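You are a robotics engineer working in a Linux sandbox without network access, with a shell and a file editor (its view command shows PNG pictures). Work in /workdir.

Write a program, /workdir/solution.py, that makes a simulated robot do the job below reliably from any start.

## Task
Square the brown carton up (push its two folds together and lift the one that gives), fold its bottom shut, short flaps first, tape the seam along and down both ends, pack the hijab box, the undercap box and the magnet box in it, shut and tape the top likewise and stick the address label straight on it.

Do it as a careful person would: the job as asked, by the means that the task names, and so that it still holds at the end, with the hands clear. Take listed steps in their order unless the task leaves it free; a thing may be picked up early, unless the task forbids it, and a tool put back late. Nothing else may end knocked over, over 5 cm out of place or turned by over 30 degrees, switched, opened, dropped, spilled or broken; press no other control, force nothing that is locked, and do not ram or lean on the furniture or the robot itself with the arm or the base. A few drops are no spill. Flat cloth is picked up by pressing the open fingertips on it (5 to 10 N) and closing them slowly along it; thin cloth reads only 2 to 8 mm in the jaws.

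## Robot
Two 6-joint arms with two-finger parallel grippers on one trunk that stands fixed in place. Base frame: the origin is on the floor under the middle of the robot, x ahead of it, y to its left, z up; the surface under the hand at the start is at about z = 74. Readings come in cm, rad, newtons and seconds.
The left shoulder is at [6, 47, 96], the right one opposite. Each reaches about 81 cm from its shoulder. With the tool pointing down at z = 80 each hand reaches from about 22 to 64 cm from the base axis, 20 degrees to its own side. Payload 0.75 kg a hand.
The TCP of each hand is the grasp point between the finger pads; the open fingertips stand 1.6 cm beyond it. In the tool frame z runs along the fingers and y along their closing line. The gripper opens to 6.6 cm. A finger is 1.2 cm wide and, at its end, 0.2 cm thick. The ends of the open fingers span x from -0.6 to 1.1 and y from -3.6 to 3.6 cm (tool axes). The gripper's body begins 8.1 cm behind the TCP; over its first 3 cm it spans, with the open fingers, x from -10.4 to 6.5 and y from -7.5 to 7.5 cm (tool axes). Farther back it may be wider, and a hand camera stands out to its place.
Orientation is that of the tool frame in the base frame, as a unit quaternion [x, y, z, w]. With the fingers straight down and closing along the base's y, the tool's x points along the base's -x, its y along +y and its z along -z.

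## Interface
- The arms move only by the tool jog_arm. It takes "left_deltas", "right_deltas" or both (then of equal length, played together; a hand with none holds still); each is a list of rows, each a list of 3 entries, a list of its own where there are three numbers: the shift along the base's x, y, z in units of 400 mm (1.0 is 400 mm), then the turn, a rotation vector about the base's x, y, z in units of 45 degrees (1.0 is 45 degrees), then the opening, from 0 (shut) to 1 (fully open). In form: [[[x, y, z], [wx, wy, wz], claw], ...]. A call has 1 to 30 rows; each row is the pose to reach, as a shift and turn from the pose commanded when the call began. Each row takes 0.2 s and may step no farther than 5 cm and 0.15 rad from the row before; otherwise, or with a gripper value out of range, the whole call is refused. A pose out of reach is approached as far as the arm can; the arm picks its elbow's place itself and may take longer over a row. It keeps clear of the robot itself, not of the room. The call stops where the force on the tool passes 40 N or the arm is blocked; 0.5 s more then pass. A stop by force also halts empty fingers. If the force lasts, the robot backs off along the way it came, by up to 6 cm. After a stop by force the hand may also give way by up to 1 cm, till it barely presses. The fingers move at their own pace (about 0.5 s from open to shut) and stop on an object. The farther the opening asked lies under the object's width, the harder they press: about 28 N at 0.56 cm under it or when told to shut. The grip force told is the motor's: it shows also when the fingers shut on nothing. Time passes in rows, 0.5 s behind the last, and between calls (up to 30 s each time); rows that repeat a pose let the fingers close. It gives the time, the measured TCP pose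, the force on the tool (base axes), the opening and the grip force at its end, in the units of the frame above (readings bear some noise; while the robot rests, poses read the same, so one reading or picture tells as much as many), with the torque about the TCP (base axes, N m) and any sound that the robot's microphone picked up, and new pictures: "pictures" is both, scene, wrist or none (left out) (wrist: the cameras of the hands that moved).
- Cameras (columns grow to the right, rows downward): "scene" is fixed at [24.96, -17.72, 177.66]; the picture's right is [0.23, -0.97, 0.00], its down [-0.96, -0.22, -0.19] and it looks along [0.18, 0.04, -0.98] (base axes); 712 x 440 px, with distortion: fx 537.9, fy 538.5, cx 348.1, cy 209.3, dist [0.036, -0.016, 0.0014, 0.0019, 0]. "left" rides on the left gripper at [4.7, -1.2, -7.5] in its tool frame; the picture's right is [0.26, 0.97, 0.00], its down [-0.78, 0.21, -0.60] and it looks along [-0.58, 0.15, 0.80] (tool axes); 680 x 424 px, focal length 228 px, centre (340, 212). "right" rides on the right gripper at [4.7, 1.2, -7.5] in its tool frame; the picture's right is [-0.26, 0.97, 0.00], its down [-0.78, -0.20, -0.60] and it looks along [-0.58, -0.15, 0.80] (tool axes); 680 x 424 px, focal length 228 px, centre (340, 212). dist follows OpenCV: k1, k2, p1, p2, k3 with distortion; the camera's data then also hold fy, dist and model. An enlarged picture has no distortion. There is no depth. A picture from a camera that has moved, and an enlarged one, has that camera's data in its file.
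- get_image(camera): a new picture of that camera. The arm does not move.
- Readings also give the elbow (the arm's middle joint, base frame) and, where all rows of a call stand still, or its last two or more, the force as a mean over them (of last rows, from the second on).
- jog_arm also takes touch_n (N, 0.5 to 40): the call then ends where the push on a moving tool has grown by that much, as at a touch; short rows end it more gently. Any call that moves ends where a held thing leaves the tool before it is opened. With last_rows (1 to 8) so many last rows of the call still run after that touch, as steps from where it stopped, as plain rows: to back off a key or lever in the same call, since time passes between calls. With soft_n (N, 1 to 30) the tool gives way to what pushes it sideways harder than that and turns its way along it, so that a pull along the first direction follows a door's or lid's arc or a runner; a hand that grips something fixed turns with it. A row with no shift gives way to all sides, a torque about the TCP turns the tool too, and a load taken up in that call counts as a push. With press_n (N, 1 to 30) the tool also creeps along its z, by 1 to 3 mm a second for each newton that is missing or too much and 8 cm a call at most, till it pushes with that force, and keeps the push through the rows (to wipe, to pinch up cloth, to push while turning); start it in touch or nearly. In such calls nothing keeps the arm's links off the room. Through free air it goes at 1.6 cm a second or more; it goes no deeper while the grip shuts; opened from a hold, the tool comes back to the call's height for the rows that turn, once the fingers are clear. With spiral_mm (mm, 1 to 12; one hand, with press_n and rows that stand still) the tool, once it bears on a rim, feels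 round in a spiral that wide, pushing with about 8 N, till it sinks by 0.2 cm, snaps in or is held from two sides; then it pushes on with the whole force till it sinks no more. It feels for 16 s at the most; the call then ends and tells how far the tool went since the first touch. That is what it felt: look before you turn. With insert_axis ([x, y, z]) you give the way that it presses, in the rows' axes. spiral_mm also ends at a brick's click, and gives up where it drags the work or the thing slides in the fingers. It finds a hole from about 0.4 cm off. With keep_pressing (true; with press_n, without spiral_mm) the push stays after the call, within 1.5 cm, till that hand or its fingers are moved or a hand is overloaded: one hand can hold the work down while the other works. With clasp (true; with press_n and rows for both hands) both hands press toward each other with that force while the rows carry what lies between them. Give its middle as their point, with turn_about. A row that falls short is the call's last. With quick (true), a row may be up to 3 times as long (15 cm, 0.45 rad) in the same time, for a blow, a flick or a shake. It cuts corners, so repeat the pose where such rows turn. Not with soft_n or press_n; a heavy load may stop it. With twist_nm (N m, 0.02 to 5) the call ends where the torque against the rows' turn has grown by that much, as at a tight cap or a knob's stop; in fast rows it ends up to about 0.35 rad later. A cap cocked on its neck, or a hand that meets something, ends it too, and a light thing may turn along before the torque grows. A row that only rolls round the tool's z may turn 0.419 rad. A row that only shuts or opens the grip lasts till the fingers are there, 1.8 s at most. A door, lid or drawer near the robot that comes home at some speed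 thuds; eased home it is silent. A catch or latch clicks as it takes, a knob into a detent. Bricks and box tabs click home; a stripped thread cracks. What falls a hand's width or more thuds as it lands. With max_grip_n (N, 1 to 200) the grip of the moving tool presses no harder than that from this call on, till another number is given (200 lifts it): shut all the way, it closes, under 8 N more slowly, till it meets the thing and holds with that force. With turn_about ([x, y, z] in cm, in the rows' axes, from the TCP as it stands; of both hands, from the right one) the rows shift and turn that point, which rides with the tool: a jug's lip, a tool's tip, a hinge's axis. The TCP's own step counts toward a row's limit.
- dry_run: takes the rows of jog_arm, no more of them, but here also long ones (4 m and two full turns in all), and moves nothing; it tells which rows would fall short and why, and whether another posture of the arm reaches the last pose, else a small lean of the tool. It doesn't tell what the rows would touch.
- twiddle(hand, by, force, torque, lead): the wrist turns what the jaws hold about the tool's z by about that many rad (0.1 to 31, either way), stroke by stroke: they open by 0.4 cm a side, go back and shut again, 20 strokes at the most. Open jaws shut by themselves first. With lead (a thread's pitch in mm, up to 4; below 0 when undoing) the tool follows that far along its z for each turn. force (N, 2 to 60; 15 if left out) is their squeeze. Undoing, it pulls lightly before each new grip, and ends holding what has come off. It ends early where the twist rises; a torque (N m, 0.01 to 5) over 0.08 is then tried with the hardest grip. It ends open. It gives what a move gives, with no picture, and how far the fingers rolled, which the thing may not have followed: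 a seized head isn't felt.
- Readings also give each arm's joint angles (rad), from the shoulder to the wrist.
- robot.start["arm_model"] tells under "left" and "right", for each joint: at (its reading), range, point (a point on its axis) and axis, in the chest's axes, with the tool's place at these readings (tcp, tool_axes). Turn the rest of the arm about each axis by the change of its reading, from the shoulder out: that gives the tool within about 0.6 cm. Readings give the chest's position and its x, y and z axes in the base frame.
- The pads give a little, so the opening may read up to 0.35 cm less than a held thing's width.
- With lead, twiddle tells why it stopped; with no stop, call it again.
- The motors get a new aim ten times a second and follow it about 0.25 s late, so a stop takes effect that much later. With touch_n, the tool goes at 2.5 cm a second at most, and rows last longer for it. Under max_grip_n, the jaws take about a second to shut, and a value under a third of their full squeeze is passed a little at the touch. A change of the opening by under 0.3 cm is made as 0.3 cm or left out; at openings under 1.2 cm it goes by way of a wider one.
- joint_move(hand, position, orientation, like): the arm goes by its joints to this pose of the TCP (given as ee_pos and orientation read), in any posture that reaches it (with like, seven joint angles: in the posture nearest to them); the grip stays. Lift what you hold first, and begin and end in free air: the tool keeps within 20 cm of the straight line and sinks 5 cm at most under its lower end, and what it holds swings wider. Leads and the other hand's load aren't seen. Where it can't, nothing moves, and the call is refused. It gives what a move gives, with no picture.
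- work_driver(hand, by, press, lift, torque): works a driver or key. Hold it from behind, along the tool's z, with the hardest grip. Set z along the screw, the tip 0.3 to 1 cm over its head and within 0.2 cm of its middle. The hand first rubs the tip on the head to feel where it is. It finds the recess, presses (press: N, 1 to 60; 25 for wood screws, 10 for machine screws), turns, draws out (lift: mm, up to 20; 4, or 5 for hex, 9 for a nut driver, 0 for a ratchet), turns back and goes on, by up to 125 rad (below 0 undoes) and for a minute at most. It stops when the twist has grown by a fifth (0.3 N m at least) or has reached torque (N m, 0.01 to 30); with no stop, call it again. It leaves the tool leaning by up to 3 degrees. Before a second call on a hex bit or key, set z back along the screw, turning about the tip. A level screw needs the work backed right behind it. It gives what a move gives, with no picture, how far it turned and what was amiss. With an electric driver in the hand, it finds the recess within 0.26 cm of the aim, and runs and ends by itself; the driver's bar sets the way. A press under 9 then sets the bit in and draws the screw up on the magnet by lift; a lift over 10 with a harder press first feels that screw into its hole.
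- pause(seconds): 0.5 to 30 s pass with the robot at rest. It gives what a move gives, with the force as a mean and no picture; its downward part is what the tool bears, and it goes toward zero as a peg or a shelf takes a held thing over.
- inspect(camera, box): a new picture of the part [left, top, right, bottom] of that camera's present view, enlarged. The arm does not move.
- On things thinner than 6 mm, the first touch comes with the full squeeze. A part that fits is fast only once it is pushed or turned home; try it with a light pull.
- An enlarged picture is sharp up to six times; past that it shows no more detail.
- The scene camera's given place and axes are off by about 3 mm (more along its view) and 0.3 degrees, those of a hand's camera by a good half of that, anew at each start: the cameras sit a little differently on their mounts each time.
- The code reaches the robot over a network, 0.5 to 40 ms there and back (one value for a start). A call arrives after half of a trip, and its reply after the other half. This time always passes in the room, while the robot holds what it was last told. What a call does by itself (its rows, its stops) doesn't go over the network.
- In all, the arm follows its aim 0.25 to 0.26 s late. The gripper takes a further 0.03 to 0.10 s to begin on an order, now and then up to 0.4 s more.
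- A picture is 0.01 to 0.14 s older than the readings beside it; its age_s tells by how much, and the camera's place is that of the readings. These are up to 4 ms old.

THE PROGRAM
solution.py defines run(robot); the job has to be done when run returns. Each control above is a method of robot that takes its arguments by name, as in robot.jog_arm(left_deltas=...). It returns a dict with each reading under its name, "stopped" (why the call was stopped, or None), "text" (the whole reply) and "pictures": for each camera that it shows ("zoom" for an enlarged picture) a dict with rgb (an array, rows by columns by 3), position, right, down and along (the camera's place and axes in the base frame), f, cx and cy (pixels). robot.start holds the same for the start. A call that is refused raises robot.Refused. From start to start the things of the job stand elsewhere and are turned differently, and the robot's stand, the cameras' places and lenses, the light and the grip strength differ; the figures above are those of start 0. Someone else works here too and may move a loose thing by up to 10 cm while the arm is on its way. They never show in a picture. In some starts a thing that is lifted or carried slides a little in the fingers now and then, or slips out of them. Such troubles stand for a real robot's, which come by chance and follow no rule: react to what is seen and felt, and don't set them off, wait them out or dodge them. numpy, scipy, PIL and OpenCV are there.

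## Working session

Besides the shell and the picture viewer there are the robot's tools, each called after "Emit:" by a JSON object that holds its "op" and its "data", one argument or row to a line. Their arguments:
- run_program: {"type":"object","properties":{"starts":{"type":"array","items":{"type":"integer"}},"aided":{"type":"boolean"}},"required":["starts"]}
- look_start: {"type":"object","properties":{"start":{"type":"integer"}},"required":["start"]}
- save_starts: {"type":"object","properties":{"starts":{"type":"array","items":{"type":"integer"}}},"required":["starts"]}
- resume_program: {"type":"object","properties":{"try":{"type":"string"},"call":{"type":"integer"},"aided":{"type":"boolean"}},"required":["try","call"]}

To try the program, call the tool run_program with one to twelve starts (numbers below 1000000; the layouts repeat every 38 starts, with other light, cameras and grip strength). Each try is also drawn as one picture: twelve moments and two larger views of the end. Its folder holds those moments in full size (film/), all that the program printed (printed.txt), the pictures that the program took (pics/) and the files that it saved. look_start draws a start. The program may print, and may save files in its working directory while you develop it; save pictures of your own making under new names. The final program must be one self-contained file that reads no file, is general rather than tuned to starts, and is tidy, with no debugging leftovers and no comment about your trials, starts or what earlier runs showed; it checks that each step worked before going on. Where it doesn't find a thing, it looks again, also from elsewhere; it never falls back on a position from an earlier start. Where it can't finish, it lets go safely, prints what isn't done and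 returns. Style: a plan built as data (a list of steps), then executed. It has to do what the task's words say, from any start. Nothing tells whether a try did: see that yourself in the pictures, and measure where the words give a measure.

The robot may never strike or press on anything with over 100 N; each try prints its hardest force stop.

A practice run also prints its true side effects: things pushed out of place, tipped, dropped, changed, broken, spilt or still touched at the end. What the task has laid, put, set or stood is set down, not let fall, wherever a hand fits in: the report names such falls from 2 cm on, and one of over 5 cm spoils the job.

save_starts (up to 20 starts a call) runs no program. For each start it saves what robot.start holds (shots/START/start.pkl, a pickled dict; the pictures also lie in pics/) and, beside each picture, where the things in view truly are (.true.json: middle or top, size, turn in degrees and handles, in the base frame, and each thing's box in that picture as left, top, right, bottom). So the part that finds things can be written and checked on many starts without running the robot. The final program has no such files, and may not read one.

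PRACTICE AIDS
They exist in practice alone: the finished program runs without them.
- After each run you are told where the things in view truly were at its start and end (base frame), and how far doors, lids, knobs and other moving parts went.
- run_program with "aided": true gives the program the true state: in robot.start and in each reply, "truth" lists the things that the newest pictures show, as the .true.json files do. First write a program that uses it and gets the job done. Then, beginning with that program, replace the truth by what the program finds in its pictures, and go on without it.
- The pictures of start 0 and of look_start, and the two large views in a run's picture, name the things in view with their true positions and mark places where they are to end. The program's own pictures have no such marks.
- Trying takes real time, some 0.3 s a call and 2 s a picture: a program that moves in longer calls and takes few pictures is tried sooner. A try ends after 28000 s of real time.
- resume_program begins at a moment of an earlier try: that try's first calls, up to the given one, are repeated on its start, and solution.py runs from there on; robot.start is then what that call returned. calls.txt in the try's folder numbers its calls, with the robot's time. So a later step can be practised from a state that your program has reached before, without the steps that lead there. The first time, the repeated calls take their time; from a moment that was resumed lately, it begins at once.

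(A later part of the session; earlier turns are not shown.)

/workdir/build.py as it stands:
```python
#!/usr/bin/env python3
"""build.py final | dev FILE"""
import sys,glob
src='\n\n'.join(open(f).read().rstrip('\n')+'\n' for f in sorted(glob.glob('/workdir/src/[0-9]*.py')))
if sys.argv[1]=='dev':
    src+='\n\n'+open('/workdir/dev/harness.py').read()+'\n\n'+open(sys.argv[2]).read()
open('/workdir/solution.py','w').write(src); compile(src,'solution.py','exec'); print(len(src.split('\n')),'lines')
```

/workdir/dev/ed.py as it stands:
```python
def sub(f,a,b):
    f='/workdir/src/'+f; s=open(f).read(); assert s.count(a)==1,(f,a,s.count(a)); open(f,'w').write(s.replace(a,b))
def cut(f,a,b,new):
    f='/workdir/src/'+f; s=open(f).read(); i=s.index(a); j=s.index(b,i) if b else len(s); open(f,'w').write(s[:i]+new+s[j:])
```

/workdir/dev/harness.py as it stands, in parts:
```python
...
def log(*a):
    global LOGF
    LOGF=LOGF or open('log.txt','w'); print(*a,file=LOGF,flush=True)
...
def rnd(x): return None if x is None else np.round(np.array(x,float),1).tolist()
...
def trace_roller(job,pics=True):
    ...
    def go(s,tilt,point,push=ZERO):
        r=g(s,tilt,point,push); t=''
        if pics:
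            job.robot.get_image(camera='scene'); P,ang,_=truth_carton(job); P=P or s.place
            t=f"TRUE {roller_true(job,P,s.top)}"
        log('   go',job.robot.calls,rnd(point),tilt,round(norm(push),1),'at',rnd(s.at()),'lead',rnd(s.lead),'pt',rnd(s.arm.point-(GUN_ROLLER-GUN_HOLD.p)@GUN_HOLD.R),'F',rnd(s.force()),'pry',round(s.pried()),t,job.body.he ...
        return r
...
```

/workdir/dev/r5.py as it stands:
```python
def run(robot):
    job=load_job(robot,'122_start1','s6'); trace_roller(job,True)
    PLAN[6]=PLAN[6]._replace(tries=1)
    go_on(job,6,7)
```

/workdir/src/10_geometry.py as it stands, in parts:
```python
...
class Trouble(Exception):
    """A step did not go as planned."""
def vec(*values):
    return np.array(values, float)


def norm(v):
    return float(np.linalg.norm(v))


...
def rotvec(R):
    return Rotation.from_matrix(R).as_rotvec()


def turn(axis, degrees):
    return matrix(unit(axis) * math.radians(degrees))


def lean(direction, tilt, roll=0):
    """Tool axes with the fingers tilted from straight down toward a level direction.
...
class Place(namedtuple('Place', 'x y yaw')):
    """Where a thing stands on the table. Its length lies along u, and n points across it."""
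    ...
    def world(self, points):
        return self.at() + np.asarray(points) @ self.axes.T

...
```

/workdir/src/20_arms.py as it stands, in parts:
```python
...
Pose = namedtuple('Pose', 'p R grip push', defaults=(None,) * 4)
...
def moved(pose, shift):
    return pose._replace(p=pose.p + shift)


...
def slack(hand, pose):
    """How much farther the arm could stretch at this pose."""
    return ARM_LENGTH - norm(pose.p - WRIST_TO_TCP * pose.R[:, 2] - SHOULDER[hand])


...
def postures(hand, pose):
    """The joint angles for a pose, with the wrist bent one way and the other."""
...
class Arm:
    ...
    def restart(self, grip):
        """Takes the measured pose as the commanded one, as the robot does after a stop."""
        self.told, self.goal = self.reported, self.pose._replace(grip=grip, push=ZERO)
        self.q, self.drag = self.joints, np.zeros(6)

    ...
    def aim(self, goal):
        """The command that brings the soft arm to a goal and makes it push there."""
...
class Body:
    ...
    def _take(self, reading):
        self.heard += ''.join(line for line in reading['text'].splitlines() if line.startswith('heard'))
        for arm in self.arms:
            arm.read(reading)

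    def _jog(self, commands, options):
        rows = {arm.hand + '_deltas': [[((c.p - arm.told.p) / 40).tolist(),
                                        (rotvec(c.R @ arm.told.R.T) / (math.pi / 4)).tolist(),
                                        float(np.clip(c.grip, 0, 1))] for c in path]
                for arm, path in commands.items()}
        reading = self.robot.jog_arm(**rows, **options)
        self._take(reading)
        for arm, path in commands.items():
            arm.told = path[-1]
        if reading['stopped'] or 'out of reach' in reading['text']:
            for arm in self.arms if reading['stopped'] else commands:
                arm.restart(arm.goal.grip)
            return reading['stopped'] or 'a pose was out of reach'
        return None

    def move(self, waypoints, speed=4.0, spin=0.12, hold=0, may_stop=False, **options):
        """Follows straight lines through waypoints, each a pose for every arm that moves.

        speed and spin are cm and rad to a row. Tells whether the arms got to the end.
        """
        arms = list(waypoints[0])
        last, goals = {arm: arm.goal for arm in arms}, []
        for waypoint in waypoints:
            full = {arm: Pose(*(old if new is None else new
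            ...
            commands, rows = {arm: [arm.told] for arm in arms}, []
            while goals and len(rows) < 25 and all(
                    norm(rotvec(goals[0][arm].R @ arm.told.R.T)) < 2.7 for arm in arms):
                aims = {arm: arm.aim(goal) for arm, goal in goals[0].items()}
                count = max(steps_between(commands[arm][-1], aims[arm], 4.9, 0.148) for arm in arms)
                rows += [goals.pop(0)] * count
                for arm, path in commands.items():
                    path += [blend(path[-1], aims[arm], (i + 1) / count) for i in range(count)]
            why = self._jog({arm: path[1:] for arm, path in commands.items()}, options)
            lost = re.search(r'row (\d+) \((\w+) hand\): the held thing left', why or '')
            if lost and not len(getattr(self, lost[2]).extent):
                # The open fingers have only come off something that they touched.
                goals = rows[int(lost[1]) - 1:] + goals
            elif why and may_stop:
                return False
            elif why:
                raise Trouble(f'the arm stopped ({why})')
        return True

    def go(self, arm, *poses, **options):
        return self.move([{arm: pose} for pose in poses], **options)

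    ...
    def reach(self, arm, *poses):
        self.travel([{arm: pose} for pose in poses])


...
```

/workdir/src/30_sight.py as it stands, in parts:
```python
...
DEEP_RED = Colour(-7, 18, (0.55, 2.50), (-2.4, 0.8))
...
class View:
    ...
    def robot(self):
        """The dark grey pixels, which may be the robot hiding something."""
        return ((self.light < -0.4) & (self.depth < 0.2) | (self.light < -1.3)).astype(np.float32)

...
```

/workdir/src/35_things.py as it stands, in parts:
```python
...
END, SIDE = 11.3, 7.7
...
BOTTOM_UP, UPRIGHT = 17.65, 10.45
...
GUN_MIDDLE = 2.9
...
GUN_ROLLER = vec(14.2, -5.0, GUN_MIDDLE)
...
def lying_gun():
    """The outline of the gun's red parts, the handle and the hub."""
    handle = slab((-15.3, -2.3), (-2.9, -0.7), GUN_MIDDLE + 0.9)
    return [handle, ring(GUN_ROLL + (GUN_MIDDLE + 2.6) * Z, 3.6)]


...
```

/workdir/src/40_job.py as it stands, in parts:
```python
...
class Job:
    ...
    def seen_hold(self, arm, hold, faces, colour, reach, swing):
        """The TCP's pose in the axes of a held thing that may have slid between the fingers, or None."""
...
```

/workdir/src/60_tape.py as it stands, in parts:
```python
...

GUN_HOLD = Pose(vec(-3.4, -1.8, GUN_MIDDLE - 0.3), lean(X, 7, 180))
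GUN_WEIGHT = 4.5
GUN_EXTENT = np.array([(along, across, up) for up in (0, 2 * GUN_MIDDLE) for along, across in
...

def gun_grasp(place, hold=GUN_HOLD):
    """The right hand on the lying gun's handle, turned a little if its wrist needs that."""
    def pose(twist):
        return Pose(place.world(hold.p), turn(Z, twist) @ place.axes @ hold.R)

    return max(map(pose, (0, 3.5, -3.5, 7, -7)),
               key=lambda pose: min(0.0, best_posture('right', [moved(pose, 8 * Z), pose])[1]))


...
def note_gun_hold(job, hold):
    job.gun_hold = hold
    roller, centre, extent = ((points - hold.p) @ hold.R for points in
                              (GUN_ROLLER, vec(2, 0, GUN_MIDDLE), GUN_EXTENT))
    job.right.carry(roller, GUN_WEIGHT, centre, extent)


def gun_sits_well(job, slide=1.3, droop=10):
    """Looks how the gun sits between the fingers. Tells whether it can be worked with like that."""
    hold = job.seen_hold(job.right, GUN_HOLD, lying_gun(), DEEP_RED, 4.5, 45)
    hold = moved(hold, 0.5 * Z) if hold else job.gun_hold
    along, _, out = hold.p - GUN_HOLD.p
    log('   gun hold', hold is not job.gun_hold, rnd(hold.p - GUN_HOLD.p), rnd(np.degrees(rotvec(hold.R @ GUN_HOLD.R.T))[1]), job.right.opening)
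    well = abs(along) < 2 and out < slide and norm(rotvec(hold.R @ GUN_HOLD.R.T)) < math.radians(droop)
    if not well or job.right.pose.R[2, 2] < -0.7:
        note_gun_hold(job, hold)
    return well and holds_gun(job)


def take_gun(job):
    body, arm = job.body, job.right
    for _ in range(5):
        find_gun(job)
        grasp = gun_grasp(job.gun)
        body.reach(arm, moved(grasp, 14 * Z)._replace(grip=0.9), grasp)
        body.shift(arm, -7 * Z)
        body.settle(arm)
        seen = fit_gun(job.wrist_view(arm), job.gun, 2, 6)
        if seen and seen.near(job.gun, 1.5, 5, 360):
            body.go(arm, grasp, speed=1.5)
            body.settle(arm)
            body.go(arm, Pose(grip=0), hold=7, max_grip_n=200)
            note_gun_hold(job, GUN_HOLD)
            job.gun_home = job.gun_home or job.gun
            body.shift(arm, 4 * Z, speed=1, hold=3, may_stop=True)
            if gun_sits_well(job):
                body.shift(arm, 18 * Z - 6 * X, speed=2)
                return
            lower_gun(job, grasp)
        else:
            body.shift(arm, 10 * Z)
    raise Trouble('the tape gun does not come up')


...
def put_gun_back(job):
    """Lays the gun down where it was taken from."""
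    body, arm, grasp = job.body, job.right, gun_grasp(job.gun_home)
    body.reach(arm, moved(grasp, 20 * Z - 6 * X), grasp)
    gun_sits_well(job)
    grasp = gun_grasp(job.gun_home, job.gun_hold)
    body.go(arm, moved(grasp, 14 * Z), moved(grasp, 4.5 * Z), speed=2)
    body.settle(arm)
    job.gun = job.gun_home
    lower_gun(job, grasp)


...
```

```bash
cd /workdir; cat dev/load.py | head -30; cat > dev/t61.py <<'E'
from load import *
top=BOTTOM_UP+0.2
print(BOTTOM_UP,UPRIGHT,END)
def pose(place,top,tilt,point,droop):
    hold=Pose(GUN_HOLD.p, turn(Y,droop)@GUN_HOLD.R)
    axes=turn(place.n,-tilt)@np.column_stack([-Z,place.u,-place.n]); R=axes@hold.R
    pt=(GUN_ROLLER-hold.p)@hold.R
    return Pose(place.world(point+top*Z)-R@pt,R)
out=END+1.2
for name,place,top in (('bottom',Place(37,-6,-52),BOTTOM_UP),('b+',Place(38,-5.1,-52),BOTTOM_UP),('b-',Place(35.5,-7,-52),BOTTOM_UP),('up',Place(37,-4,-49),UPRIGHT),('up3',Place(36,-8,-51),UPRIGHT),('up-',Place(35,-9,-51),UPRIGHT)):
  print(name)
  for tilt,along,up in ((-32,out+3,1),(-32,out,-5),(-28,out,2.6),(-12,out-2,2.6),(0,END-3,2.6),(3,END-3,1.2),(3,3,1.2),(3,-9,1.2),(50,-out,2),(56,-out,-2),(30,-out,-6)):
    s=f'{tilt:4d} {along:5.1f} {up:4.1f} '
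    for droop in (-8,0,8):
        p=pose(place,top,tilt,vec(along,0,up),droop); q=postures('right',p)[1]
        s+=f' | {np.round(q,2)} sl {slack("right",p):.0f}'
    print(s)
E
cd dev; python t61.py
```

```text
import glob,pickle,json,sys
import numpy as np
np.set_printoptions(precision=2, suppress=True, linewidth=160)
for _f in sorted(glob.glob('/workdir/src/[0-9]*.py')): exec(compile(open(_f).read(),_f,'exec'))
from PIL import Image
sys.path.insert(0,'/workdir/dev')
from layouts import get,things
def start(s): return pickle.load(open(f'/workdir/shots/{s}/start.pkl','rb'))
def pic(f):
    c=json.load(open(f[:-4]+'.json')); c['rgb']=np.array(Image.open(f).convert('RGB')); return c
def draw(im,view,faces,place,col=(0,255,255),k=1):
    p,_=outline(faces,place.local(view.eye),300)
    for u,v in view.project(place.world(p))*k:
        if 0<=u<im.shape[1]-1 and 0<=v<im.shape[0]-1: im[int(v+.5),int(u+.5)]=col
def sheet(ims,cols,size=None,f='/workdir/v/a.png'):
    size=size or ims[0].shape[1::-1]; ims=[cv2.resize(i if i.ndim==3 else np.dstack([i]*3),size,interpolation=cv2.INTER_AREA) for i in ims]
    ims+=[0*ims[0]]*(-len(ims)%cols); Image.fromarray(np.vstack([np.hstack(ims[i:i+cols]) for i in range(0,len(ims),cols)])).save(f)
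def log(*a): print(*a)
def tucked():
    o={}
    for d in sorted(glob.glob('/workdir/runs/06[79]*')+glob.glob('/workdir/runs/070*')):
        o[int(d.split('start')[1])]=sorted(glob.glob(d+'/pics/*scene.png'))[1]
    return o
def ortho(v,pts): return np.dstack([v.sample(v.rgb[...,k].astype(np.float32),pts) for k in range(3)]).astype(np.uint8)[::-1,::-1]
17.65 10.45 11.3
bottom
 -32  15.5  1.0  | [ 0.16  0.1   1.99 -1.25 -0.67  1.58] sl 23 | [ 0.19  0.11  2.07 -0.91 -0.71  1.27] sl 25 | [ 0.22  0.14  2.13 -0.61 -0.81  1.01] sl 26
 -32  12.5 -5.0  | [ 0.23  0.19  2.12 -0.94 -0.71  1.23] sl 26 | [ 0.27  0.22  2.18 -0.65 -0.82  0.99] sl 27 | [ 0.31  0.27  2.22 -0.42 -0.97  0.81] sl 28
 -28  12.5  2.6  | [ 0.27  0.01  2.02 -1.25 -0.54  1.57] sl 23 | [ 0.3   0.02  2.09 -0.83 -0.59  1.18] sl 25 | [ 0.34  0.05  2.15 -0.5  -0.71  0.89] sl 27
 -12  10.5  2.6  | [ 0.5  -0.1   2.03 -1.15 -0.24  1.3 ] sl 24 | [ 0.51 -0.08  2.11 -0.49 -0.38  0.65] sl 26 | [ 0.53 -0.04  2.17 -0.24 -0.58  0.41] sl 27
   0   8.3  2.6  | [ 0.72 -0.12  2.02  0.74 -0.08 -0.72] sl 23 | [ 0.72 -0.11  2.1   0.19 -0.3  -0.18] sl 25 | [ 0.72 -0.07  2.16  0.11 -0.54 -0.1 ] sl 27
   3   8.3  1.2  | [ 0.76 -0.11  2.04  0.8  -0.15 -0.82] sl 24 | [ 0.76 -0.09  2.12  0.29 -0.35 -0.31] sl 26 | [ 0.75 -0.04  2.18  0.16 -0.59 -0.19] sl 27
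   3   3.0  1.2  | [ 0.93 -0.08  2.01  1.25 -0.28 -1.22] sl 23 | [ 0.93 -0.06  2.09  0.7  -0.42 -0.67] sl 25 | [ 0.92 -0.02  2.14  0.45 -0.62 -0.43] sl 26
   3  -9.0  1.2  | [ 1.25  0.08  1.82  1.55 -0.57 -1.42] sl 19 | [ 1.25  0.1   1.9   1.19 -0.64 -1.07] sl 21 | [ 1.25  0.13  1.95  0.92 -0.77 -0.82] sl 22
  50 -12.5  2.0  | [ 1.59  0.61  1.18  1.65 -1.11 -2.3 ] sl 7 | [ 1.58  0.55  1.34  1.46 -1.01 -2.12] sl 10 | [ 1.55  0.52  1.47  1.24 -0.95 -1.92] sl 12
  56 -12.5 -2.0  | [ 1.61  0.72  1.18  1.58 -1.14 -2.27] sl 7 | [ 1.6   0.66  1.33  1.4  -1.06 -2.1 ] sl 10 | [ 1.57  0.63  1.46  1.18 -1.   -1.91] sl 12
  30 -12.5 -6.0  | [ 1.51  0.47  1.55  1.53 -0.94 -1.72] sl 13 | [ 1.49  0.47  1.64  1.28 -0.94 -1.5 ] sl 15 | [ 1.47  0.48  1.71  1.04 -0.98 -1.3 ] sl 17
b+
 -32  15.5  1.0  | [ 0.18  0.14  1.94 -1.25 -0.65  1.59] sl 22 | [ 0.21  0.15  2.02 -0.89 -0.69  1.27] sl 24 | [ 0.24  0.17  2.08 -0.6  -0.79  1.01] sl 25
 -32  12.5 -5.0  | [ 0.25  0.22  2.07 -0.93 -0.69  1.24] sl 25 | [ 0.28  0.25  2.13 -0.64 -0.8   0.99] sl 26 | [ 0.32  0.29  2.17 -0.41 -0.95  0.81] sl 27
 -28  12.5  2.6  | [ 0.29  0.04  1.97 -1.24 -0.52  1.58] sl 22 | [ 0.32  0.05  2.05 -0.81 -0.57  1.17] sl 24 | [ 0.35  0.08  2.11 -0.49 -0.7   0.88] sl 26
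 -12  10.5  2.6  | [ 0.51 -0.06  1.98 -1.15 -0.23  1.3 ] sl 23 | [ 0.52 -0.04  2.06 -0.48 -0.37  0.64] sl 24 | [ 0.54 -0.    2.12 -0.22 -0.57  0.4 ] sl 26
   0   8.3  2.6  | [ 0.72 -0.08  1.97  0.78 -0.08 -0.77] sl 22 | [ 0.72 -0.07  2.05  0.2  -0.3  -0.18] sl 24 | [ 0.72 -0.03  2.11  0.11 -0.53 -0.1 ] sl 26
   3   8.3  1.2  | [ 0.76 -0.06  1.99  0.82 -0.14 -0.85] sl 23 | [ 0.75 -0.04  2.07  0.29 -0.35 -0.31] sl 25 | [ 0.75 -0.    2.13  0.16 -0.58 -0.19] sl 26
   3   3.0  1.2  | [ 0.92 -0.04  1.96  1.26 -0.27 -1.23] sl 22 | [ 0.92 -0.02  2.04  0.69 -0.41 -0.67] sl 24 | [ 0.91  0.02  2.09  0.44 -0.61 -0.43] sl 25
   3  -9.0  1.2  | [ 1.23  0.11  1.77  1.56 -0.56 -1.44] sl 18 | [ 1.23  0.13  1.85  1.19 -0.62 -1.08] sl 20 | [ 1.23  0.16  1.91  0.91 -0.75 -0.82] sl 21
  50 -12.5  2.0  | [ 1.57  0.64  1.12  1.66 -1.09 -2.33] sl 6 | [ 1.56  0.58  1.29  1.47 -0.99 -2.14] sl 9 | [ 1.53  0.55  1.41  1.24 -0.92 -1.94] sl 11
  56 -12.5 -2.0  | [ 1.59  0.75  1.12  1.59 -1.13 -2.3 ] sl 6 | [ 1.58  0.69  1.28  1.4  -1.03 -2.12] sl 9 | [ 1.55  0.66  1.41  1.18 -0.97 -1.93] sl 11
  30 -12.5 -6.0  | [ 1.49  0.5   1.5   1.53 -0.92 -1.74] sl 12 | [ 1.47  0.5   1.59  1.28 -0.92 -1.52] sl 14 | [ 1.45  0.51  1.67  1.04 -0.96 -1.31] sl 16
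b-
 -32  15.5  1.0  | [ 0.13  0.06  2.05 -1.25 -0.69  1.56] sl 24 | [ 0.16  0.07  2.13 -0.92 -0.74  1.26] sl 26 | [ 0.2   0.1   2.19 -0.63 -0.84  1.02] sl 28
 -32  12.5 -5.0  | [ 0.21  0.14  2.18 -0.94 -0.74  1.22] sl 28 | [ 0.25  0.18  2.25 -0.66 -0.85  0.98] sl 29 | [ 0.29  0.23  2.29 -0.43 -1.    0.81] sl 30
 -28  12.5  2.6  | [ 0.25 -0.04  2.08 -1.25 -0.55  1.56] sl 25 | [ 0.28 -0.03  2.16 -0.84 -0.61  1.18] sl 27 | [ 0.32 -0.    2.22 -0.52 -0.73  0.89] sl 28
 -12  10.5  2.6  | [ 0.49 -0.16  2.09 -1.14 -0.24  1.29] sl 25 | [ 0.51 -0.14  2.17 -0.5  -0.38  0.66] sl 27 | [ 0.53 -0.1   2.23 -0.24 -0.59  0.41] sl 29
   0   8.3  2.6  | [ 0.73 -0.18  2.08  0.79 -0.09 -0.77] sl 25 | [ 0.73 -0.16  2.16  0.22 -0.31 -0.2 ] sl 27 | [ 0.73 -0.12  2.22  0.13 -0.55 -0.11] sl 28
   3   8.3  1.2  | [ 0.77 -0.16  2.1   0.83 -0.16 -0.85] sl 25 | [ 0.77 -0.14  2.18  0.31 -0.36 -0.33] sl 27 | [ 0.76 -0.1   2.24  0.17 -0.59 -0.2 ] sl 29
   3   3.0  1.2  | [ 0.95 -0.13  2.07  1.26 -0.3  -1.22] sl 25 | [ 0.95 -0.11  2.15  0.73 -0.44 -0.69] sl 27 | [ 0.94 -0.07  2.2   0.48 -0.64 -0.45] sl 28
   3  -9.0  1.2  | [ 1.28  0.03  1.88  1.54 -0.6  -1.4 ] sl 20 | [ 1.28  0.05  1.95  1.2  -0.67 -1.07] sl 22 | [ 1.28  0.09  2.01  0.94 -0.8  -0.82] sl 23
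  50 -12.5  2.0  | [ 1.62  0.57  1.25  1.64 -1.14 -2.27] sl 8 | [ 1.61  0.52  1.4   1.46 -1.04 -2.09] sl 11 | [ 1.58  0.48  1.52  1.24 -0.98 -1.91] sl 13
  56 -12.5 -2.0  | [ 1.64  0.68  1.24  1.58 -1.17 -2.24] sl 8 | [ 1.63  0.63  1.39  1.4  -1.09 -2.07] sl 10 | [ 1.6   0.6   1.51  1.19 -1.03 -1.9 ] sl 13
  30 -12.5 -6.0  | [ 1.54  0.44  1.6   1.53 -0.97 -1.69] sl 14 | [ 1.53  0.44  1.69  1.29 -0.97 -1.48] sl 16 | [ 1.51  0.45  1.77  1.06 -1.02 -1.29] sl 18
up
 -32  15.5  1.0  | [ 0.21  0.3   1.98 -1.04 -0.75  1.3 ] sl 23 | [ 0.23  0.33  2.05 -0.76 -0.85  1.06] sl 24 | [ 0.27  0.37  2.09 -0.53 -0.98  0.88] sl 25
 -32  12.5 -5.0  | [ 0.28  0.42  2.07 -0.8  -0.84  1.04] sl 25 | [ 0.31  0.47  2.11 -0.57 -0.97  0.86] sl 26 | [ 0.35  0.53  2.13 -0.4  -1.13  0.74] sl 26
 -28  12.5  2.6  | [ 0.31  0.2   2.04 -0.96 -0.64  1.23] sl 24 | [ 0.34  0.23  2.1  -0.66 -0.75  0.95] sl 25 | [ 0.37  0.28  2.14 -0.43 -0.91  0.77] sl 26
 -12  10.5  2.6  | [ 0.53  0.08  2.09 -0.64 -0.4   0.75] sl 25 | [ 0.54  0.12  2.15 -0.36 -0.6   0.49] sl 27 | [ 0.56  0.17  2.18 -0.21 -0.82  0.36] sl 27
   0   8.3  2.6  | [ 0.73  0.04  2.09  0.06 -0.3  -0.05] sl 25 | [ 0.73  0.08  2.15  0.04 -0.54 -0.03] sl 27 | [ 0.73  0.14  2.19  0.03 -0.77 -0.02] sl 28
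   3   8.3  1.2  | [ 0.77  0.06  2.11  0.2  -0.35 -0.22] sl 26 | [ 0.77  0.11  2.16  0.11 -0.58 -0.13] sl 27 | [ 0.76  0.17  2.2   0.06 -0.82 -0.1 ] sl 28
   3   3.0  1.2  | [ 0.93  0.08  2.08  0.61 -0.39 -0.57] sl 25 | [ 0.93  0.13  2.14  0.39 -0.6  -0.35] sl 26 | [ 0.93  0.19  2.17  0.29 -0.83 -0.25] sl 27
   3  -9.0  1.2  | [ 1.25  0.21  1.91  1.18 -0.57 -1.01] sl 21 | [ 1.25  0.25  1.96  0.9  -0.71 -0.74] sl 22 | [ 1.25  0.3   2.    0.72 -0.88 -0.57] sl 23
  50 -12.5  2.0  | [ 1.6   0.7   1.27  1.55 -1.06 -2.1 ] sl 8 | [ 1.58  0.66  1.4   1.33 -1.   -1.91] sl 11 | [ 1.56  0.64  1.5   1.1  -0.98 -1.71] sl 12
  56 -12.5 -2.0  | [ 1.62  0.84  1.21  1.5  -1.11 -2.1 ] sl 8 | [ 1.6   0.8   1.35  1.29 -1.05 -1.92] sl 10 | [ 1.58  0.78  1.46  1.06 -1.03 -1.74] sl 12
  30 -12.5 -6.0  | [ 1.51  0.61  1.58  1.37 -0.92 -1.5 ] sl 14 | [ 1.5   0.62  1.65  1.13 -0.96 -1.29] sl 15 | [ 1.48  0.65  1.71  0.91 -1.04 -1.12] sl 16
up3
 -32  15.5  1.0  | [ 0.1   0.23  2.1  -1.07 -0.82  1.28] sl 25 | [ 0.13  0.26  2.16 -0.81 -0.92  1.06] sl 27 | [ 0.17  0.31  2.21 -0.59 -1.05  0.89] sl 28
 -32  12.5 -5.0  | [ 0.18  0.36  2.19 -0.84 -0.91  1.01] sl 28 | [ 0.21  0.41  2.23 -0.63 -1.05  0.85] sl 29 | [ 0.25  0.48  2.26 -0.45 -1.21  0.73] sl 29
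 -28  12.5  2.6  | [ 0.21  0.12  2.16 -1.   -0.7   1.22] sl 27 | [ 0.24  0.15  2.22 -0.71 -0.82  0.97] sl 28 | [ 0.28  0.2   2.27 -0.48 -0.97  0.78] sl 30
 -12  10.5  2.6  | [ 0.44 -0.02  2.22 -0.69 -0.45  0.78] sl 28 | [ 0.46  0.02  2.28 -0.42 -0.64  0.52] sl 30 | [ 0.48  0.08  2.32 -0.26 -0.86  0.39] sl 31
   0   8.3  2.6  | [ 0.68 -0.07  2.23 -0.01 -0.32  0.01] sl 29 | [ 0.68 -0.03  2.29 -0.   -0.57  0.  ] sl 30 | [ 0.68  0.04  2.33 -0.   -0.81  0.  ] sl 31
   3   8.3  1.2  | [ 0.72 -0.05  2.25  0.14 -0.37 -0.17] sl 29 | [ 0.72  0.    2.3   0.07 -0.62 -0.11] sl 31 | [ 0.71  0.08  2.34  0.04 -0.86 -0.08] sl 32
   3   3.0  1.2  | [ 0.9  -0.03  2.22  0.58 -0.42 -0.53] sl 28 | [ 0.9   0.02  2.28  0.38 -0.64 -0.33] sl 30 | [ 0.9   0.09  2.32  0.28 -0.87 -0.24] sl 31
   3  -9.0  1.2  | [ 1.25  0.11  2.05  1.16 -0.62 -0.97] sl 24 | [ 1.25  0.15  2.1   0.9  -0.77 -0.71] sl 25 | [ 1.25  0.21  2.14  0.73 -0.94 -0.55] sl 26
  50 -12.5  2.0  | [ 1.62  0.61  1.44  1.53 -1.11 -2.01] sl 11 | [ 1.6   0.58  1.56  1.32 -1.06 -1.84] sl 13 | [ 1.58  0.56  1.66  1.1  -1.05 -1.66] sl 15
  56 -12.5 -2.0  | [ 1.64  0.75  1.39  1.48 -1.16 -2.01] sl 10 | [ 1.62  0.72  1.51  1.28 -1.11 -1.85] sl 13 | [ 1.59  0.7   1.61  1.07 -1.1  -1.68] sl 15
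  30 -12.5 -6.0  | [ 1.53  0.53  1.73  1.36 -0.97 -1.42] sl 17 | [ 1.51  0.55  1.8   1.13 -1.03 -1.23] sl 18 | [ 1.49  0.58  1.85  0.93 -1.12 -1.07] sl 20
up-
 -32  15.5  1.0  | [ 0.07  0.21  2.14 -1.09 -0.84  1.28] sl 26 | [ 0.1   0.24  2.21 -0.83 -0.94  1.06] sl 28 | [ 0.14  0.29  2.25 -0.61 -1.07  0.89] sl 29
 -32  12.5 -5.0  | [ 0.15  0.34  2.24 -0.86 -0.93  1.  ] sl 29 | [ 0.18  0.39  2.28 -0.64 -1.08  0.84] sl 30 | [ 0.23  0.46  2.3  -0.47 -1.24  0.73] sl 31
 -28  12.5  2.6  | [ 0.19  0.09  2.2  -1.02 -0.73  1.22] sl 28 | [ 0.22  0.12  2.27 -0.73 -0.84  0.97] sl 30 | [ 0.25  0.17  2.31 -0.51 -0.99  0.79] sl 31
 -12  10.5  2.6  | [ 0.43 -0.06  2.26 -0.72 -0.46  0.8 ] sl 30 | [ 0.44 -0.02  2.33 -0.44 -0.66  0.53] sl 31 | [ 0.46  0.05  2.37 -0.28 -0.88  0.39] sl 32
   0   8.3  2.6  | [ 0.67 -0.12  2.28 -0.02 -0.33  0.02] sl 30 | [ 0.67 -0.07  2.34 -0.01 -0.57  0.01] sl 31 | [ 0.67  0.    2.38 -0.01 -0.83  0.01] sl 33
   3   8.3  1.2  | [ 0.72 -0.09  2.3   0.13 -0.38 -0.16] sl 30 | [ 0.71 -0.04  2.35  0.06 -0.63 -0.1 ] sl 32 | [ 0.71  0.04  2.39  0.03 -0.88 -0.07] sl 33
   3   3.0  1.2  | [ 0.91 -0.07  2.27  0.58 -0.43 -0.53] sl 30 | [ 0.9  -0.02  2.33  0.38 -0.65 -0.33] sl 31 | [ 0.9   0.06  2.37  0.28 -0.89 -0.24] sl 32
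   3  -9.0  1.2  | [ 1.27  0.07  2.1   1.16 -0.64 -0.96] sl 25 | [ 1.27  0.12  2.15  0.91 -0.79 -0.71] sl 27 | [ 1.27  0.18  2.19  0.74 -0.97 -0.55] sl 28
  50 -12.5  2.0  | [ 1.64  0.58  1.49  1.53 -1.13 -1.99] sl 12 | [ 1.62  0.55  1.61  1.32 -1.09 -1.82] sl 14 | [ 1.6   0.54  1.7   1.11 -1.07 -1.65] sl 16
  56 -12.5 -2.0  | [ 1.66  0.72  1.44  1.48 -1.18 -1.98] sl 11 | [ 1.64  0.69  1.56  1.29 -1.14 -1.82] sl 14 | [ 1.62  0.68  1.66  1.08 -1.13 -1.66] sl 15
  30 -12.5 -6.0  | [ 1.55  0.5   1.78  1.36 -1.   -1.4 ] sl 18 | [ 1.54  0.52  1.85  1.14 -1.05 -1.22] sl 20 | [ 1.52  0.56  1.9   0.94 -1.14 -1.06] sl 21
```

```bash
cd /workdir; cat > dev/r6.py <<'E'
def run(robot):
    def j(rows):
        r=robot.jog_arm(right_deltas=[[[a/40 for a in p],[a/45 for a in w],1] for p,w in rows]); print(r['right_ee_pos'],np.round(np.degrees(rotvec(Rotation.from_quat(r['right_orientation']).as_matrix()@lean(X,0).T)),1),r['right_joint angles'],r['stopped'],[l for l in r['text'].split('\n') if 'reach' in l]); return r
    line=lambda d,n:[(np.array(d)*(i+1)/n,(0,0,0)) for i in range(n)]
    j(line((10,0,0),4)); j(line((-10,0,0),4))
    for k in (20,24,26,28):
        j(line((k,0,0),8)); j(line((-k,0,0),8))
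    print('there and back in one call')
    j(line((32,0,0),8)+[((32-4*(i+1),0,0),(0,0,0)) for i in range(8)])
E
python build.py dev dev/r6.py
```

```text
2835 lines
```

Emit:
{"op": "run_program", "data": {
  "starts": [0],
  "aided": true
}}

```text
start 0: the program ran to its end; ended at 23 s after 11 calls; force stops 0; side effects: none; picture: runs/126_start0/film.png
truly, at the start (base frame, cm): brown carton middle [46.4, -24.6, 74.2], turned -86.0 degrees; hijab box middle [48.5, -4.2, 75.9], turned 1.0 degrees; brown carton inside top [41.9, -24.9, 81.8], turned -86.0 degrees; undercap box middle [34.2, 6.2, 75.7], turned -29.0 degrees; magnet box middle [33.9, 18.7, 75.3], turned 44.0 degrees; address label middle [56.4, 12.7, 81.5], turned -126.0 degrees; brown carton back bottom flap middle [38.6, -40.2, 75.1], turned to 0.0 degrees (shut 90.0, open 0.0); brown carton back wall middle [47.5, -39.6, 75.1], turned to 178.0 degrees (shut 90.0, open 0.0); brown carton front bottom flap middle [37.5, -25.2, 74.2], turned to 0.0 degrees (shut 90.0, open 0.0); brown carton left bottom flap middle [37.7, -21.7, 74.8], turned to 0.0 degrees (shut 90.0, open 0.0); brown carton back top flap middle [56.3, -38.9, 75.1], turned to 0.0 degrees (shut 90.0, open 0.0); brown carton left wall middle [46.1, -21.1, 74.8], turned to 2.0 degrees (shut 90.0, open 0.0); rung bracket middle [32.5, 25.5, 76.1], turned -94.0 degrees; rung bracket middle [38.3, 25.5, 76.1], turned -90.0 degrees; brown carton front top flap middle [55.3, -24.0, 74.2], turned to 0.0 degrees (shut 90.0, open 0.0); brown carton left top flap middle [54.6, -20.5, 74.8], turned to 0.0 degrees (shut 90.0, open 0.0)
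truly, at the end (base frame, cm): brown carton middle [46.4, -24.6, 74.2], turned -86.0 degrees; hijab box middle [48.5, -4.2, 75.9], turned 1.0 degrees; brown carton inside top [41.9, -24.9, 81.8], turned -86.0 degrees; undercap box middle [34.2, 6.2, 75.7], turned -29.0 degrees; magnet box middle [33.9, 18.7, 75.3], turned 44.0 degrees; address label middle [56.4, 12.7, 81.5], turned -126.0 degrees; brown carton back top flap middle [56.3, -38.9, 75.1], turned to 0.0 degrees (shut 90.0, open 0.0); brown carton back wall middle [47.5, -39.6, 75.1], turned to 178.0 degrees (shut 90.0, open 0.0); brown carton front top flap middle [55.3, -24.0, 74.2], turned to 0.0 degrees (shut 90.0, open 0.0); brown carton left top flap middle [54.6, -20.5, 74.8], turned to 0.0 degrees (shut 90.0, open 0.0); leaflet middle [78.9, -19.4, 87.3], turned -88.0 degrees; brown carton left wall middle [46.1, -21.1, 74.8], turned to 2.0 degrees (shut 90.0, open 0.0); brown carton back bottom flap middle [38.6, -40.2, 75.1], turned to 0.0 degrees (shut 90.0, open 0.0); red tape gun middle [50.0, -58.8, 76.9], turned 20.0 degrees; rung bracket middle [32.5, 25.5, 76.1], turned -94.0 degrees; rung bracket middle [38.3, 25.5, 76.1], turned -90.0 degrees
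truly, parts that move: brown carton back bottom flap turns from 90 (shut) to 0 (open) degrees: 0 at the start, 0 to 0 on the way, 0 at the end; brown carton back wall turns from 90 (shut) to 0 (open) degrees: 178 at the start, 178 to 178 on the way, 178 at the end; brown carton front bottom flap turns from 90 (shut) to 0 (open) degrees: 0 at the start, 0 to 0 on the way, 0 at the end; brown carton left bottom flap turns from 90 (shut) to 0 (open) degrees: 0 at the start, 0 to 0 on the way, 0 at the end; brown carton back top flap turns from 90 (shut) to 0 (open) degrees: 0 at the start, 0 to 0 on the way, 0 at the end; brown carton left wall turns from 90 (shut) to 0 (open) degrees: 2 at the start, 2 to 2 on the way, 2 at the end; brown carton front top flap turns from 90 (shut) to 0 (open) degrees: 0 at the start, 0 to 0 on the way, 0 at the end; brown carton left top flap turns from 90 (shut) to 0 (open) degrees: 0 at the start, 0 to 0 on the way, 0 at the end
[50.55, -35.29, 101.3] [-0.1  0.7  0. ] [0.257, 0.368, 0.0, 1.222, 0.002, 1.566, 0.255] None []
[41.14, -35.52, 100.98] [-0.3  1.3  0.1] [0.316, 0.063, 0.0, 1.662, 0.002, 1.442, 0.314] None []
[59.73, -35.32, 101.06] [ 0.   0.5 -0.1] [0.213, 0.909, 0.0, 0.276, 0.002, 1.963, 0.215] None ['right hand out of reach, approached as far as the arm can: row 8 (row 8: the arm is stretched; short by 1.2 cm and 0.0 rad)']
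[39.76, -35.38, 100.88] [-0.3  1.3  0.1] [0.33, 0.021, 0.0, 1.717, 0.002, 1.426, 0.328] None []
[59.64, -35.24, 101.0] [-0.1  0.6  0. ] [0.216, 0.906, 0.0, 0.283, 0.002, 1.963, 0.216] None ['right hand out of reach, approached as far as the arm can: row 7 (row 7: the arm is stretched; short by 1.0 cm and 0.0 rad)']
[36.01, -35.34, 101.1] [-0.3  1.1  0. ] [0.368, -0.094, 0.0, 1.843, 0.002, 1.414, 0.367] None []
[59.74, -35.48, 101.07] [0.  0.3 0. ] [0.211, 0.899, 0.0, 0.297, 0.0, 1.953, 0.211] None ['right hand out of reach, approached as far as the arm can: row 8 (row 8: the arm is stretched; short by 2.0 cm and 0.0 rad)']
[33.86, -35.58, 101.38] [-0.3  1.   0.1] [0.387, -0.166, 0.0, 1.911, 0.002, 1.415, 0.386] None []
[59.6, -35.48, 100.52] [-0.3  1.6 -0.1] [0.211, 0.93, 0.0, 0.255, 0.0, 1.986, 0.213] None ['right hand out of reach, approached as far as the arm can: row 8 (row 8: the arm is stretched; short by 2.2 cm and 0.0 rad)']
[31.63, -35.54, 101.07] [-0.3  0.8  0.1] [0.419, -0.232, 0.0, 1.986, 0.002, 1.401, 0.417] None []
there and back in one call
[59.69, -35.74, 100.83] [-0.2  1.   0. ] [0.206, 0.911, 0.0, 0.279, 0.0, 1.969, 0.206] None ['right hand out of reach, approached as far as the arm can: row 8 (row 8: the arm is stretched; short by 3.4 cm and 0.0 rad)']
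```

```bash
cd /workdir; grep -n "GUN_HOLD" src/*.py dev/harness.py | cut -c1-170; cd dev; python - <<'E'
from ed import *
f='60_tape.py'
sub(f,"GUN_HOLD = Pose(vec(-3.4, -1.8, GUN_MIDDLE - 0.3), lean(X, 7, 180))\n","GUN_HANDLE = vec(-3.4, -1.8, GUN_MIDDLE - 0.3)\n")
sub(f,"def gun_grasp(place, hold=GUN_HOLD):",'''def planned_hold(job):
    """The right hand's pose in the gun's axes. Its lean keeps the wrist bent at the carton's height."""
    return Pose(GUN_HANDLE, lean(X, 7 if job.rim == UPRIGHT else 15, 180))


def gun_grasp(place, hold):''')
cut(f,"    hold = job.seen_hold(job.right, GUN_HOLD","    if not well or job","""    planned = planned_hold(job)
    hold = job.seen_hold(job.right, planned, lying_gun(), DEEP_RED, 4.5, 45)
    hold = moved(hold, 0.5 * Z) if hold else job.gun_hold
    along, _, out = hold.p - planned.p
    log('   gun hold', hold is not job.gun_hold, rnd(hold.p - planned.p), rnd(np.degrees(rotvec(hold.R @ planned.R.T))[1]), job.right.opening)
    well = abs(along) < 2 and out < slide and norm(rotvec(hold.R @ planned.R.T)) < math.radians(droop)
""")
sub(f,"        grasp = gun_grasp(job.gun)\n","        grasp = gun_grasp(job.gun, planned_hold(job))\n")
sub(f,"note_gun_hold(job, GUN_HOLD)","note_gun_hold(job, planned_hold(job))")
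sub(f,"job.right, gun_grasp(job.gun_home)\n","job.right, gun_grasp(job.gun_home, planned_hold(job))\n")
E
cd ..; grep -n "GUN_HOLD" src/*.py | cut -c1-170; sed -i 's/(GUN_ROLLER-GUN_HOLD.p)@GUN_HOLD.R/(GUN_ROLLER-GUN_HANDLE)@planned_hold(s.job).R/' dev/harness.py; python build.py dev dev/r5.py
```

```text
src/60_tape.py:5:GUN_HOLD = Pose(vec(-3.4, -1.8, GUN_MIDDLE - 0.3), lean(X, 7, 180))
src/60_tape.py:16:def gun_grasp(place, hold=GUN_HOLD):
src/60_tape.py:38:    hold = job.seen_hold(job.right, GUN_HOLD, lying_gun(), DEEP_RED, 4.5, 45)
src/60_tape.py:40:    along, _, out = hold.p - GUN_HOLD.p
src/60_tape.py:41:    log('   gun hold', hold is not job.gun_hold, rnd(hold.p - GUN_HOLD.p), rnd(np.degrees(rotvec(hold.R @ GUN_HOLD.R.T))[1]), job.right.opening)
src/60_tape.py:42:    well = abs(along) < 2 and out < slide and norm(rotvec(hold.R @ GUN_HOLD.R.T)) < math.radians(droop)
src/60_tape.py:61:            note_gun_hold(job, GUN_HOLD)
dev/harness.py:121:        log('   go',job.robot.calls,rnd(point),tilt,round(norm(push),1),'at',rnd(s.at()),'lead',rnd(s.lead),'pt',rnd(s.arm.point-(GUN_ROLLER-GUN_HOLD.p
2836 lines
```

```bash
cd /workdir; cat > dev/r6.py <<'E'
def run(robot):
    def j(rows,left=None):
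        k={'left_deltas':[[[a/40 for a in p],[0,0,0],0] for p in left]} if left else {}
        r=robot.jog_arm(right_deltas=[[[a/40 for a in p],[0,0,0],0] for p in rows],**k); print(r['right_ee_pos'],r['right_contact_force'],r['left_ee_pos'],r['stopped'],[l for l in r['text'].split('\n') if 'reach' in l]); return r
    line=lambda d,n:[np.array(d)*(i+1)/n for i in range(n)]
    j(line((14,-10,-15),8)); j(line((0,0,-9),4)); r=j(line((0,0,-(4.0)),4)); j([(0,0,0)])
    j(line((10,0,0),10),line((0,10,0),10)); j([(0,0,0)],[(0,0,0)]); j(line((0,0,1),2));j(line((0,0,1),2));j(line((0,0,1),2));j(line((0,0,1),2))
E
python build.py dev dev/r6.py
```

```text
2839 lines
```

Emit:
{"op": "run_program", "data": {
  "starts": [0],
  "aided": true
}}

```text
start 0: the program ran to its end; ended at 13 s after 10 calls; force stops 1, the hardest at 40 N; side effects: none; picture: runs/127_start0/film.png
truly, at the start (base frame, cm): brown carton middle [46.4, -24.6, 74.2], turned -86.0 degrees; hijab box middle [48.5, -4.2, 75.9], turned 1.0 degrees; brown carton inside top [41.9, -24.9, 81.8], turned -86.0 degrees; undercap box middle [34.2, 6.2, 75.7], turned -29.0 degrees; magnet box middle [33.9, 18.7, 75.3], turned 44.0 degrees; address label middle [56.4, 12.7, 81.5], turned -126.0 degrees; brown carton back bottom flap middle [38.6, -40.2, 75.1], turned to 0.0 degrees (shut 90.0, open 0.0); brown carton back wall middle [47.5, -39.6, 75.1], turned to 178.0 degrees (shut 90.0, open 0.0); brown carton front bottom flap middle [37.5, -25.2, 74.2], turned to 0.0 degrees (shut 90.0, open 0.0); brown carton left bottom flap middle [37.7, -21.7, 74.8], turned to 0.0 degrees (shut 90.0, open 0.0); brown carton back top flap middle [56.3, -38.9, 75.1], turned to 0.0 degrees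 (shut 90.0, open 0.0); brown carton left wall middle [46.1, -21.1, 74.8], turned to 2.0 degrees (shut 90.0, open 0.0); rung bracket middle [32.5, 25.5, 76.1], turned -94.0 degrees; rung bracket middle [38.3, 25.5, 76.1], turned -90.0 degrees; brown carton front top flap middle [55.3, -24.0, 74.2], turned to 0.0 degrees (shut 90.0, open 0.0); brown carton left top flap middle [54.6, -20.5, 74.8], turned to 0.0 degrees (shut 90.0, open 0.0)
truly, at the end (base frame, cm): brown carton middle [45.0, -26.4, 74.2], turned -71.0 degrees; hijab box middle [48.5, -4.2, 75.9], turned 1.0 degrees; brown carton inside top [40.8, -27.8, 81.8], turned -71.0 degrees; undercap box middle [34.2, 6.2, 75.7], turned -29.0 degrees; magnet box middle [33.9, 18.7, 75.3], turned 44.0 degrees; address label middle [56.4, 12.7, 81.5], turned -126.0 degrees; brown carton back top flap middle [58.3, -37.7, 75.1], turned to 0.4 degrees (shut 90.0, open 0.0); brown carton back wall middle [49.9, -40.6, 75.1], turned to 178.0 degrees (shut 90.0, open 0.0); red tape gun middle [50.1, -58.9, 76.9], turned 20.0 degrees; brown carton back bottom flap middle [41.5, -43.4, 75.1], turned to 0.0 degrees (shut 90.0, open 0.0); brown carton front top flap middle [53.5, -23.5, 74.2], turned to 0.5 degrees (shut 90.0, open 0.0); rung bracket middle [32.5, 25.5, 76.1], turned -94.0 degrees; rung bracket middle [38.3, 25.5, 76.1], turned -90.0 degrees; brown carton left top flap middle [52.0, -20.3, 74.8], turned to -0.1 degrees (shut 90.0, open 0.0); rung bracket middle [44.1, 25.5, 76.1], turned -86.0 degrees; leaflet middle [78.9, -19.4, 87.3], turned -88.0 degrees
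truly, parts that move: brown carton back bottom flap turns from 90 (shut) to 0 (open) degrees: 0 at the start, 0 to 0 on the way, 0 at the end; brown carton back wall turns from 90 (shut) to 0 (open) degrees: 178 at the start, 178 to 178 on the way, 178 at the end; brown carton front bottom flap turns from 90 (shut) to 0 (open) degrees: 0 at the start, 0 to 0 on the way, -0 at the end; brown carton left bottom flap turns from 90 (shut) to 0 (open) degrees: 0 at the start, 0 to 0 on the way, 0 at the end; brown carton back top flap turns from 90 (shut) to 0 (open) degrees: 0 at the start, 0 to 0.4 on the way, 0.4 at the end; brown carton left wall turns from 90 (shut) to 0 (open) degrees: 2 at the start, 2 to 2 on the way, 2 at the end; brown carton front top flap turns from 90 (shut) to 0 (open) degrees: 0 at the start, 0 to 0.5 on the way, 0.5 at the end; brown carton left top flap turns from 90 (shut) to 0 (open) degrees: 0 at the start, -0.1 to 0 on the way, -0.1 at the end
[54.2, -45.34, 86.46] [-12.1, -0.1, 0.7] [34.62, 6.41, 102.22] None []
[54.79, -45.43, 77.7] [1.4, -0.2, 4.5] [34.62, 6.41, 102.22] None []
[55.48, -45.46, 76.51] [-4.4, -0.3, -0.2] [34.62, 6.41, 102.23] stopped in row 4 (right hand): the force on the tool passed its limit at 40 N (the readings are from after the stop); the commanded pose is now the measured one []
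[55.48, -45.46, 76.52] [-6.0, -0.4, 1.1] [34.62, 6.41, 102.23] None []
[65.44, -45.36, 76.4] [-23.9, 0.1, 2.8] [34.6, 16.26, 101.93] None []
[65.47, -45.37, 76.41] [-23.6, -0.4, 3.9] [34.56, 16.3, 101.93] None []
[65.27, -45.39, 76.58] [1.4, 1.3, -1.1] [34.55, 16.31, 101.94] None []
[65.03, -45.44, 76.61] [14.3, 0.2, -6.3] [34.56, 16.32, 101.94] None []
[65.03, -45.43, 77.32] [2.6, 1.2, -7.7] [34.55, 16.32, 101.95] None []
[65.12, -45.41, 78.22] [5.1, 0.0, -7.7] [34.55, 16.33, 101.95] None []
```

```bash
cd /workdir/dev; python - <<'E'
from ed import *
f='20_arms.py'
cut(f,"    def _jog(self, commands, options):","    def move(self, waypoints",'''    def _jog(self, commands, goals, options):
        """Plays the commands for these goals. Gives the goals to go on with, and why they stopped."""
        rows = {arm.hand + '_deltas': [[((c.p - arm.told.p) / 40).tolist(),
                                        (rotvec(c.R @ arm.told.R.T) / (math.pi / 4)).tolist(),
                                        float(np.clip(c.grip, 0, 1))] for c in path]
                for arm, path in commands.items()}
        reading = self.robot.jog_arm(**rows, **options)
        self._take(reading)
        for arm, path in commands.items():
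            arm.told = path[-1]
        if reading['stopped']:
            for arm in self.arms:
                arm.restart(arm.goal.grip)
            lost = re.search(r'row (\\d+) \\((\\w+) hand\\): the held thing left', reading['stopped'])
            if lost and not len(getattr(self, lost[2]).extent):
                # The open fingers have only come off something that they touched.
                return goals[int(lost[1]) - 1:], None
            return [], reading['stopped']
        short = re.search(r'out of reach.*?row (\\d+)(?:.*?short by ([\\d.]+) cm and ([\\d.]+) rad)?', reading['text'])
        if not short:
            return [], None
        for arm, goal in goals[int(short[1]) - 1].items():
            arm.told = arm.aim(goal._replace(p=arm.pose.p, R=arm.pose.R))
        slight = short[2] and float(short[2]) < 1 and float(short[3]) < 0.08
        return goals[int(short[1]):], None if slight else 'a pose was out of reach'

''')
cut(f,"            why = self._jog({arm: path[1:]","        return True\n\n    def go(",'''            left_over, why = self._jog({arm: path[1:] for arm, path in commands.items()}, rows, options)
            if why and may_stop:
                return False
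            if why:
                raise Trouble(f'the arm stopped ({why})')
            goals = left_over + goals
''')
E
cd ..; grep -h "out of reach" runs/*/log.txt | sed 's/call [0-9]*//; s/[0-9.]\+/N/g' | sort | uniq -c | sort -rn | head; python build.py dev dev/r5.py
```

```text
      2    !!   right hand out of reach, approached as far as the arm can: row N (row N: the arm can't take that pose from this posture; short by N cm and N rad)
      1 XX  Trouble('the arm stopped (a pose was out of reach)') move:N < go:N < go:N < go:N < hover:N
      1 <run_path>NTrouble: the arm stopped (a pose was out of reach)
      1    !!   left hand out of reach, approached as far as the arm can: row N (row N: the arm would meet the robot's body; short by N cm and N rad)
2844 lines
```

Emit:
{"op": "resume_program", "data": {
  "try": "122_start1",
  "call": 193,
  "aided": true
}}

```text
start 1: the program ran to its end; ended at 444 s after 38 calls; force stops 0; side effects: none; picture: runs/128_start1/film.png
truly, at the start (base frame, cm): brown carton middle [47.6, -5.5, 74.2], turned -75.0 degrees; hijab box middle [52.5, 12.8, 75.9], turned -165.0 degrees; brown carton inside top [43.3, -6.6, 81.8], turned -75.0 degrees; undercap box middle [57.2, 25.8, 75.7], turned -105.0 degrees; magnet box middle [37.5, 27.2, 75.3], turned -15.0 degrees; address label middle [69.2, 20.1, 81.5], turned -93.0 degrees; rung bracket middle [43.3, 40.5, 76.1], turned -90.0 degrees; rung bracket middle [49.1, 40.5, 76.1], turned -86.0 degrees; rung bracket middle [37.5, 40.5, 76.1], turned -94.0 degrees; rung bracket middle [54.9, 40.5, 76.1], turned -94.0 degrees; rung middle [51.5, 45.7, 75.9], turned 0.0 degrees; rung bracket middle [60.7, 40.5, 76.1], turned -90.0 degrees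; brown carton left bottom flap middle [38.5, -4.3, 74.8], turned to 0.0 degrees (shut 90.0, open 0.0); brown carton front bottom flap middle [39.1, -7.8, 74.2], turned to 0.0 degrees (shut 90.0, open 0.0); rung middle [51.5, 50.5, 75.9], turned 0.0 degrees; brown carton back bottom flap middle [43.0, -22.3, 75.1], turned to 0.0 degrees (shut 90.0, open 0.0)
truly, at the end (base frame, cm): brown carton middle [31.9, -9.4, 86.6], turned -50.0 degrees; hijab box middle [49.5, 34.4, 75.9], turned -162.0 degrees; brown carton inside top [37.8, -4.4, 91.1], turned -50.0 degrees; undercap box middle [56.8, 28.7, 75.7], turned -163.0 degrees; magnet box middle [37.5, 27.2, 75.3], turned -15.0 degrees; address label middle [69.2, 20.1, 81.5], turned -93.0 degrees; rung bracket middle [37.5, 40.5, 76.1], turned -94.0 degrees; rung bracket middle [43.3, 40.5, 76.1], turned -90.0 degrees; rung bracket middle [49.1, 40.5, 76.1], turned -86.0 degrees; brown carton left wall middle [30.7, 4.1, 86.6], turned to 89.2 degrees (shut 90.0, open 0.0); brown carton left bottom flap middle [33.1, 1.1, 91.2], turned to 91.5 degrees (shut 90.0, open 0.0); red tape gun middle [51.9, -40.8, 76.9], turned 0.0 degrees; rung middle [51.5, 45.7, 75.9], turned 0.0 degrees; rung bracket middle [54.9, 40.5, 76.1], turned -94.0 degrees; rung middle [51.5, 50.5, 75.9], turned 0.0 degrees; brown carton back bottom flap middle [41.5, -1.6, 94.0], turned to 53.1 degrees (shut 90.0, open 0.0)
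truly, parts that move: brown carton left bottom flap turns from 90 (shut) to 0 (open) degrees: 0 at the start, 0 to 91.6 on the way, 91.5 at the end; brown carton front bottom flap turns from 90 (shut) to 0 (open) degrees: 0 at the start, 0 to 90.3 on the way, 53.2 at the end; brown carton back bottom flap turns from 90 (shut) to 0 (open) degrees: 0 at the start, 0 to 90.4 on the way, 53.1 at the end; brown carton right bottom flap turns from 90 (shut) to 0 (open) degrees: 91.6 at the start, 91.4 to 91.6 on the way, 91.4 at the end; brown carton right wall turns from 90 (shut) to 0 (open) degrees: 90.6 at the start, 89.2 to 90.6 on the way, 89.2 at the end; brown carton left wall turns from 90 (shut) to 0 (open) degrees: 90.6 at the start, 89.2 to 90.6 on the way, 89.2 at the end; brown carton right top flap turns from 90 (shut) to 0 (open) degrees: 0 at the start, 0 to 0 on the way, 0 at the end; brown carton front top flap turns from 90 (shut) to 0 (open) degrees: -0.8 at the start, -0.8 to -0.1 on the way, -0.3 at the end
Trying to tape the bottom: the right arm cannot reach that.
UNDONE tape the bottom
```

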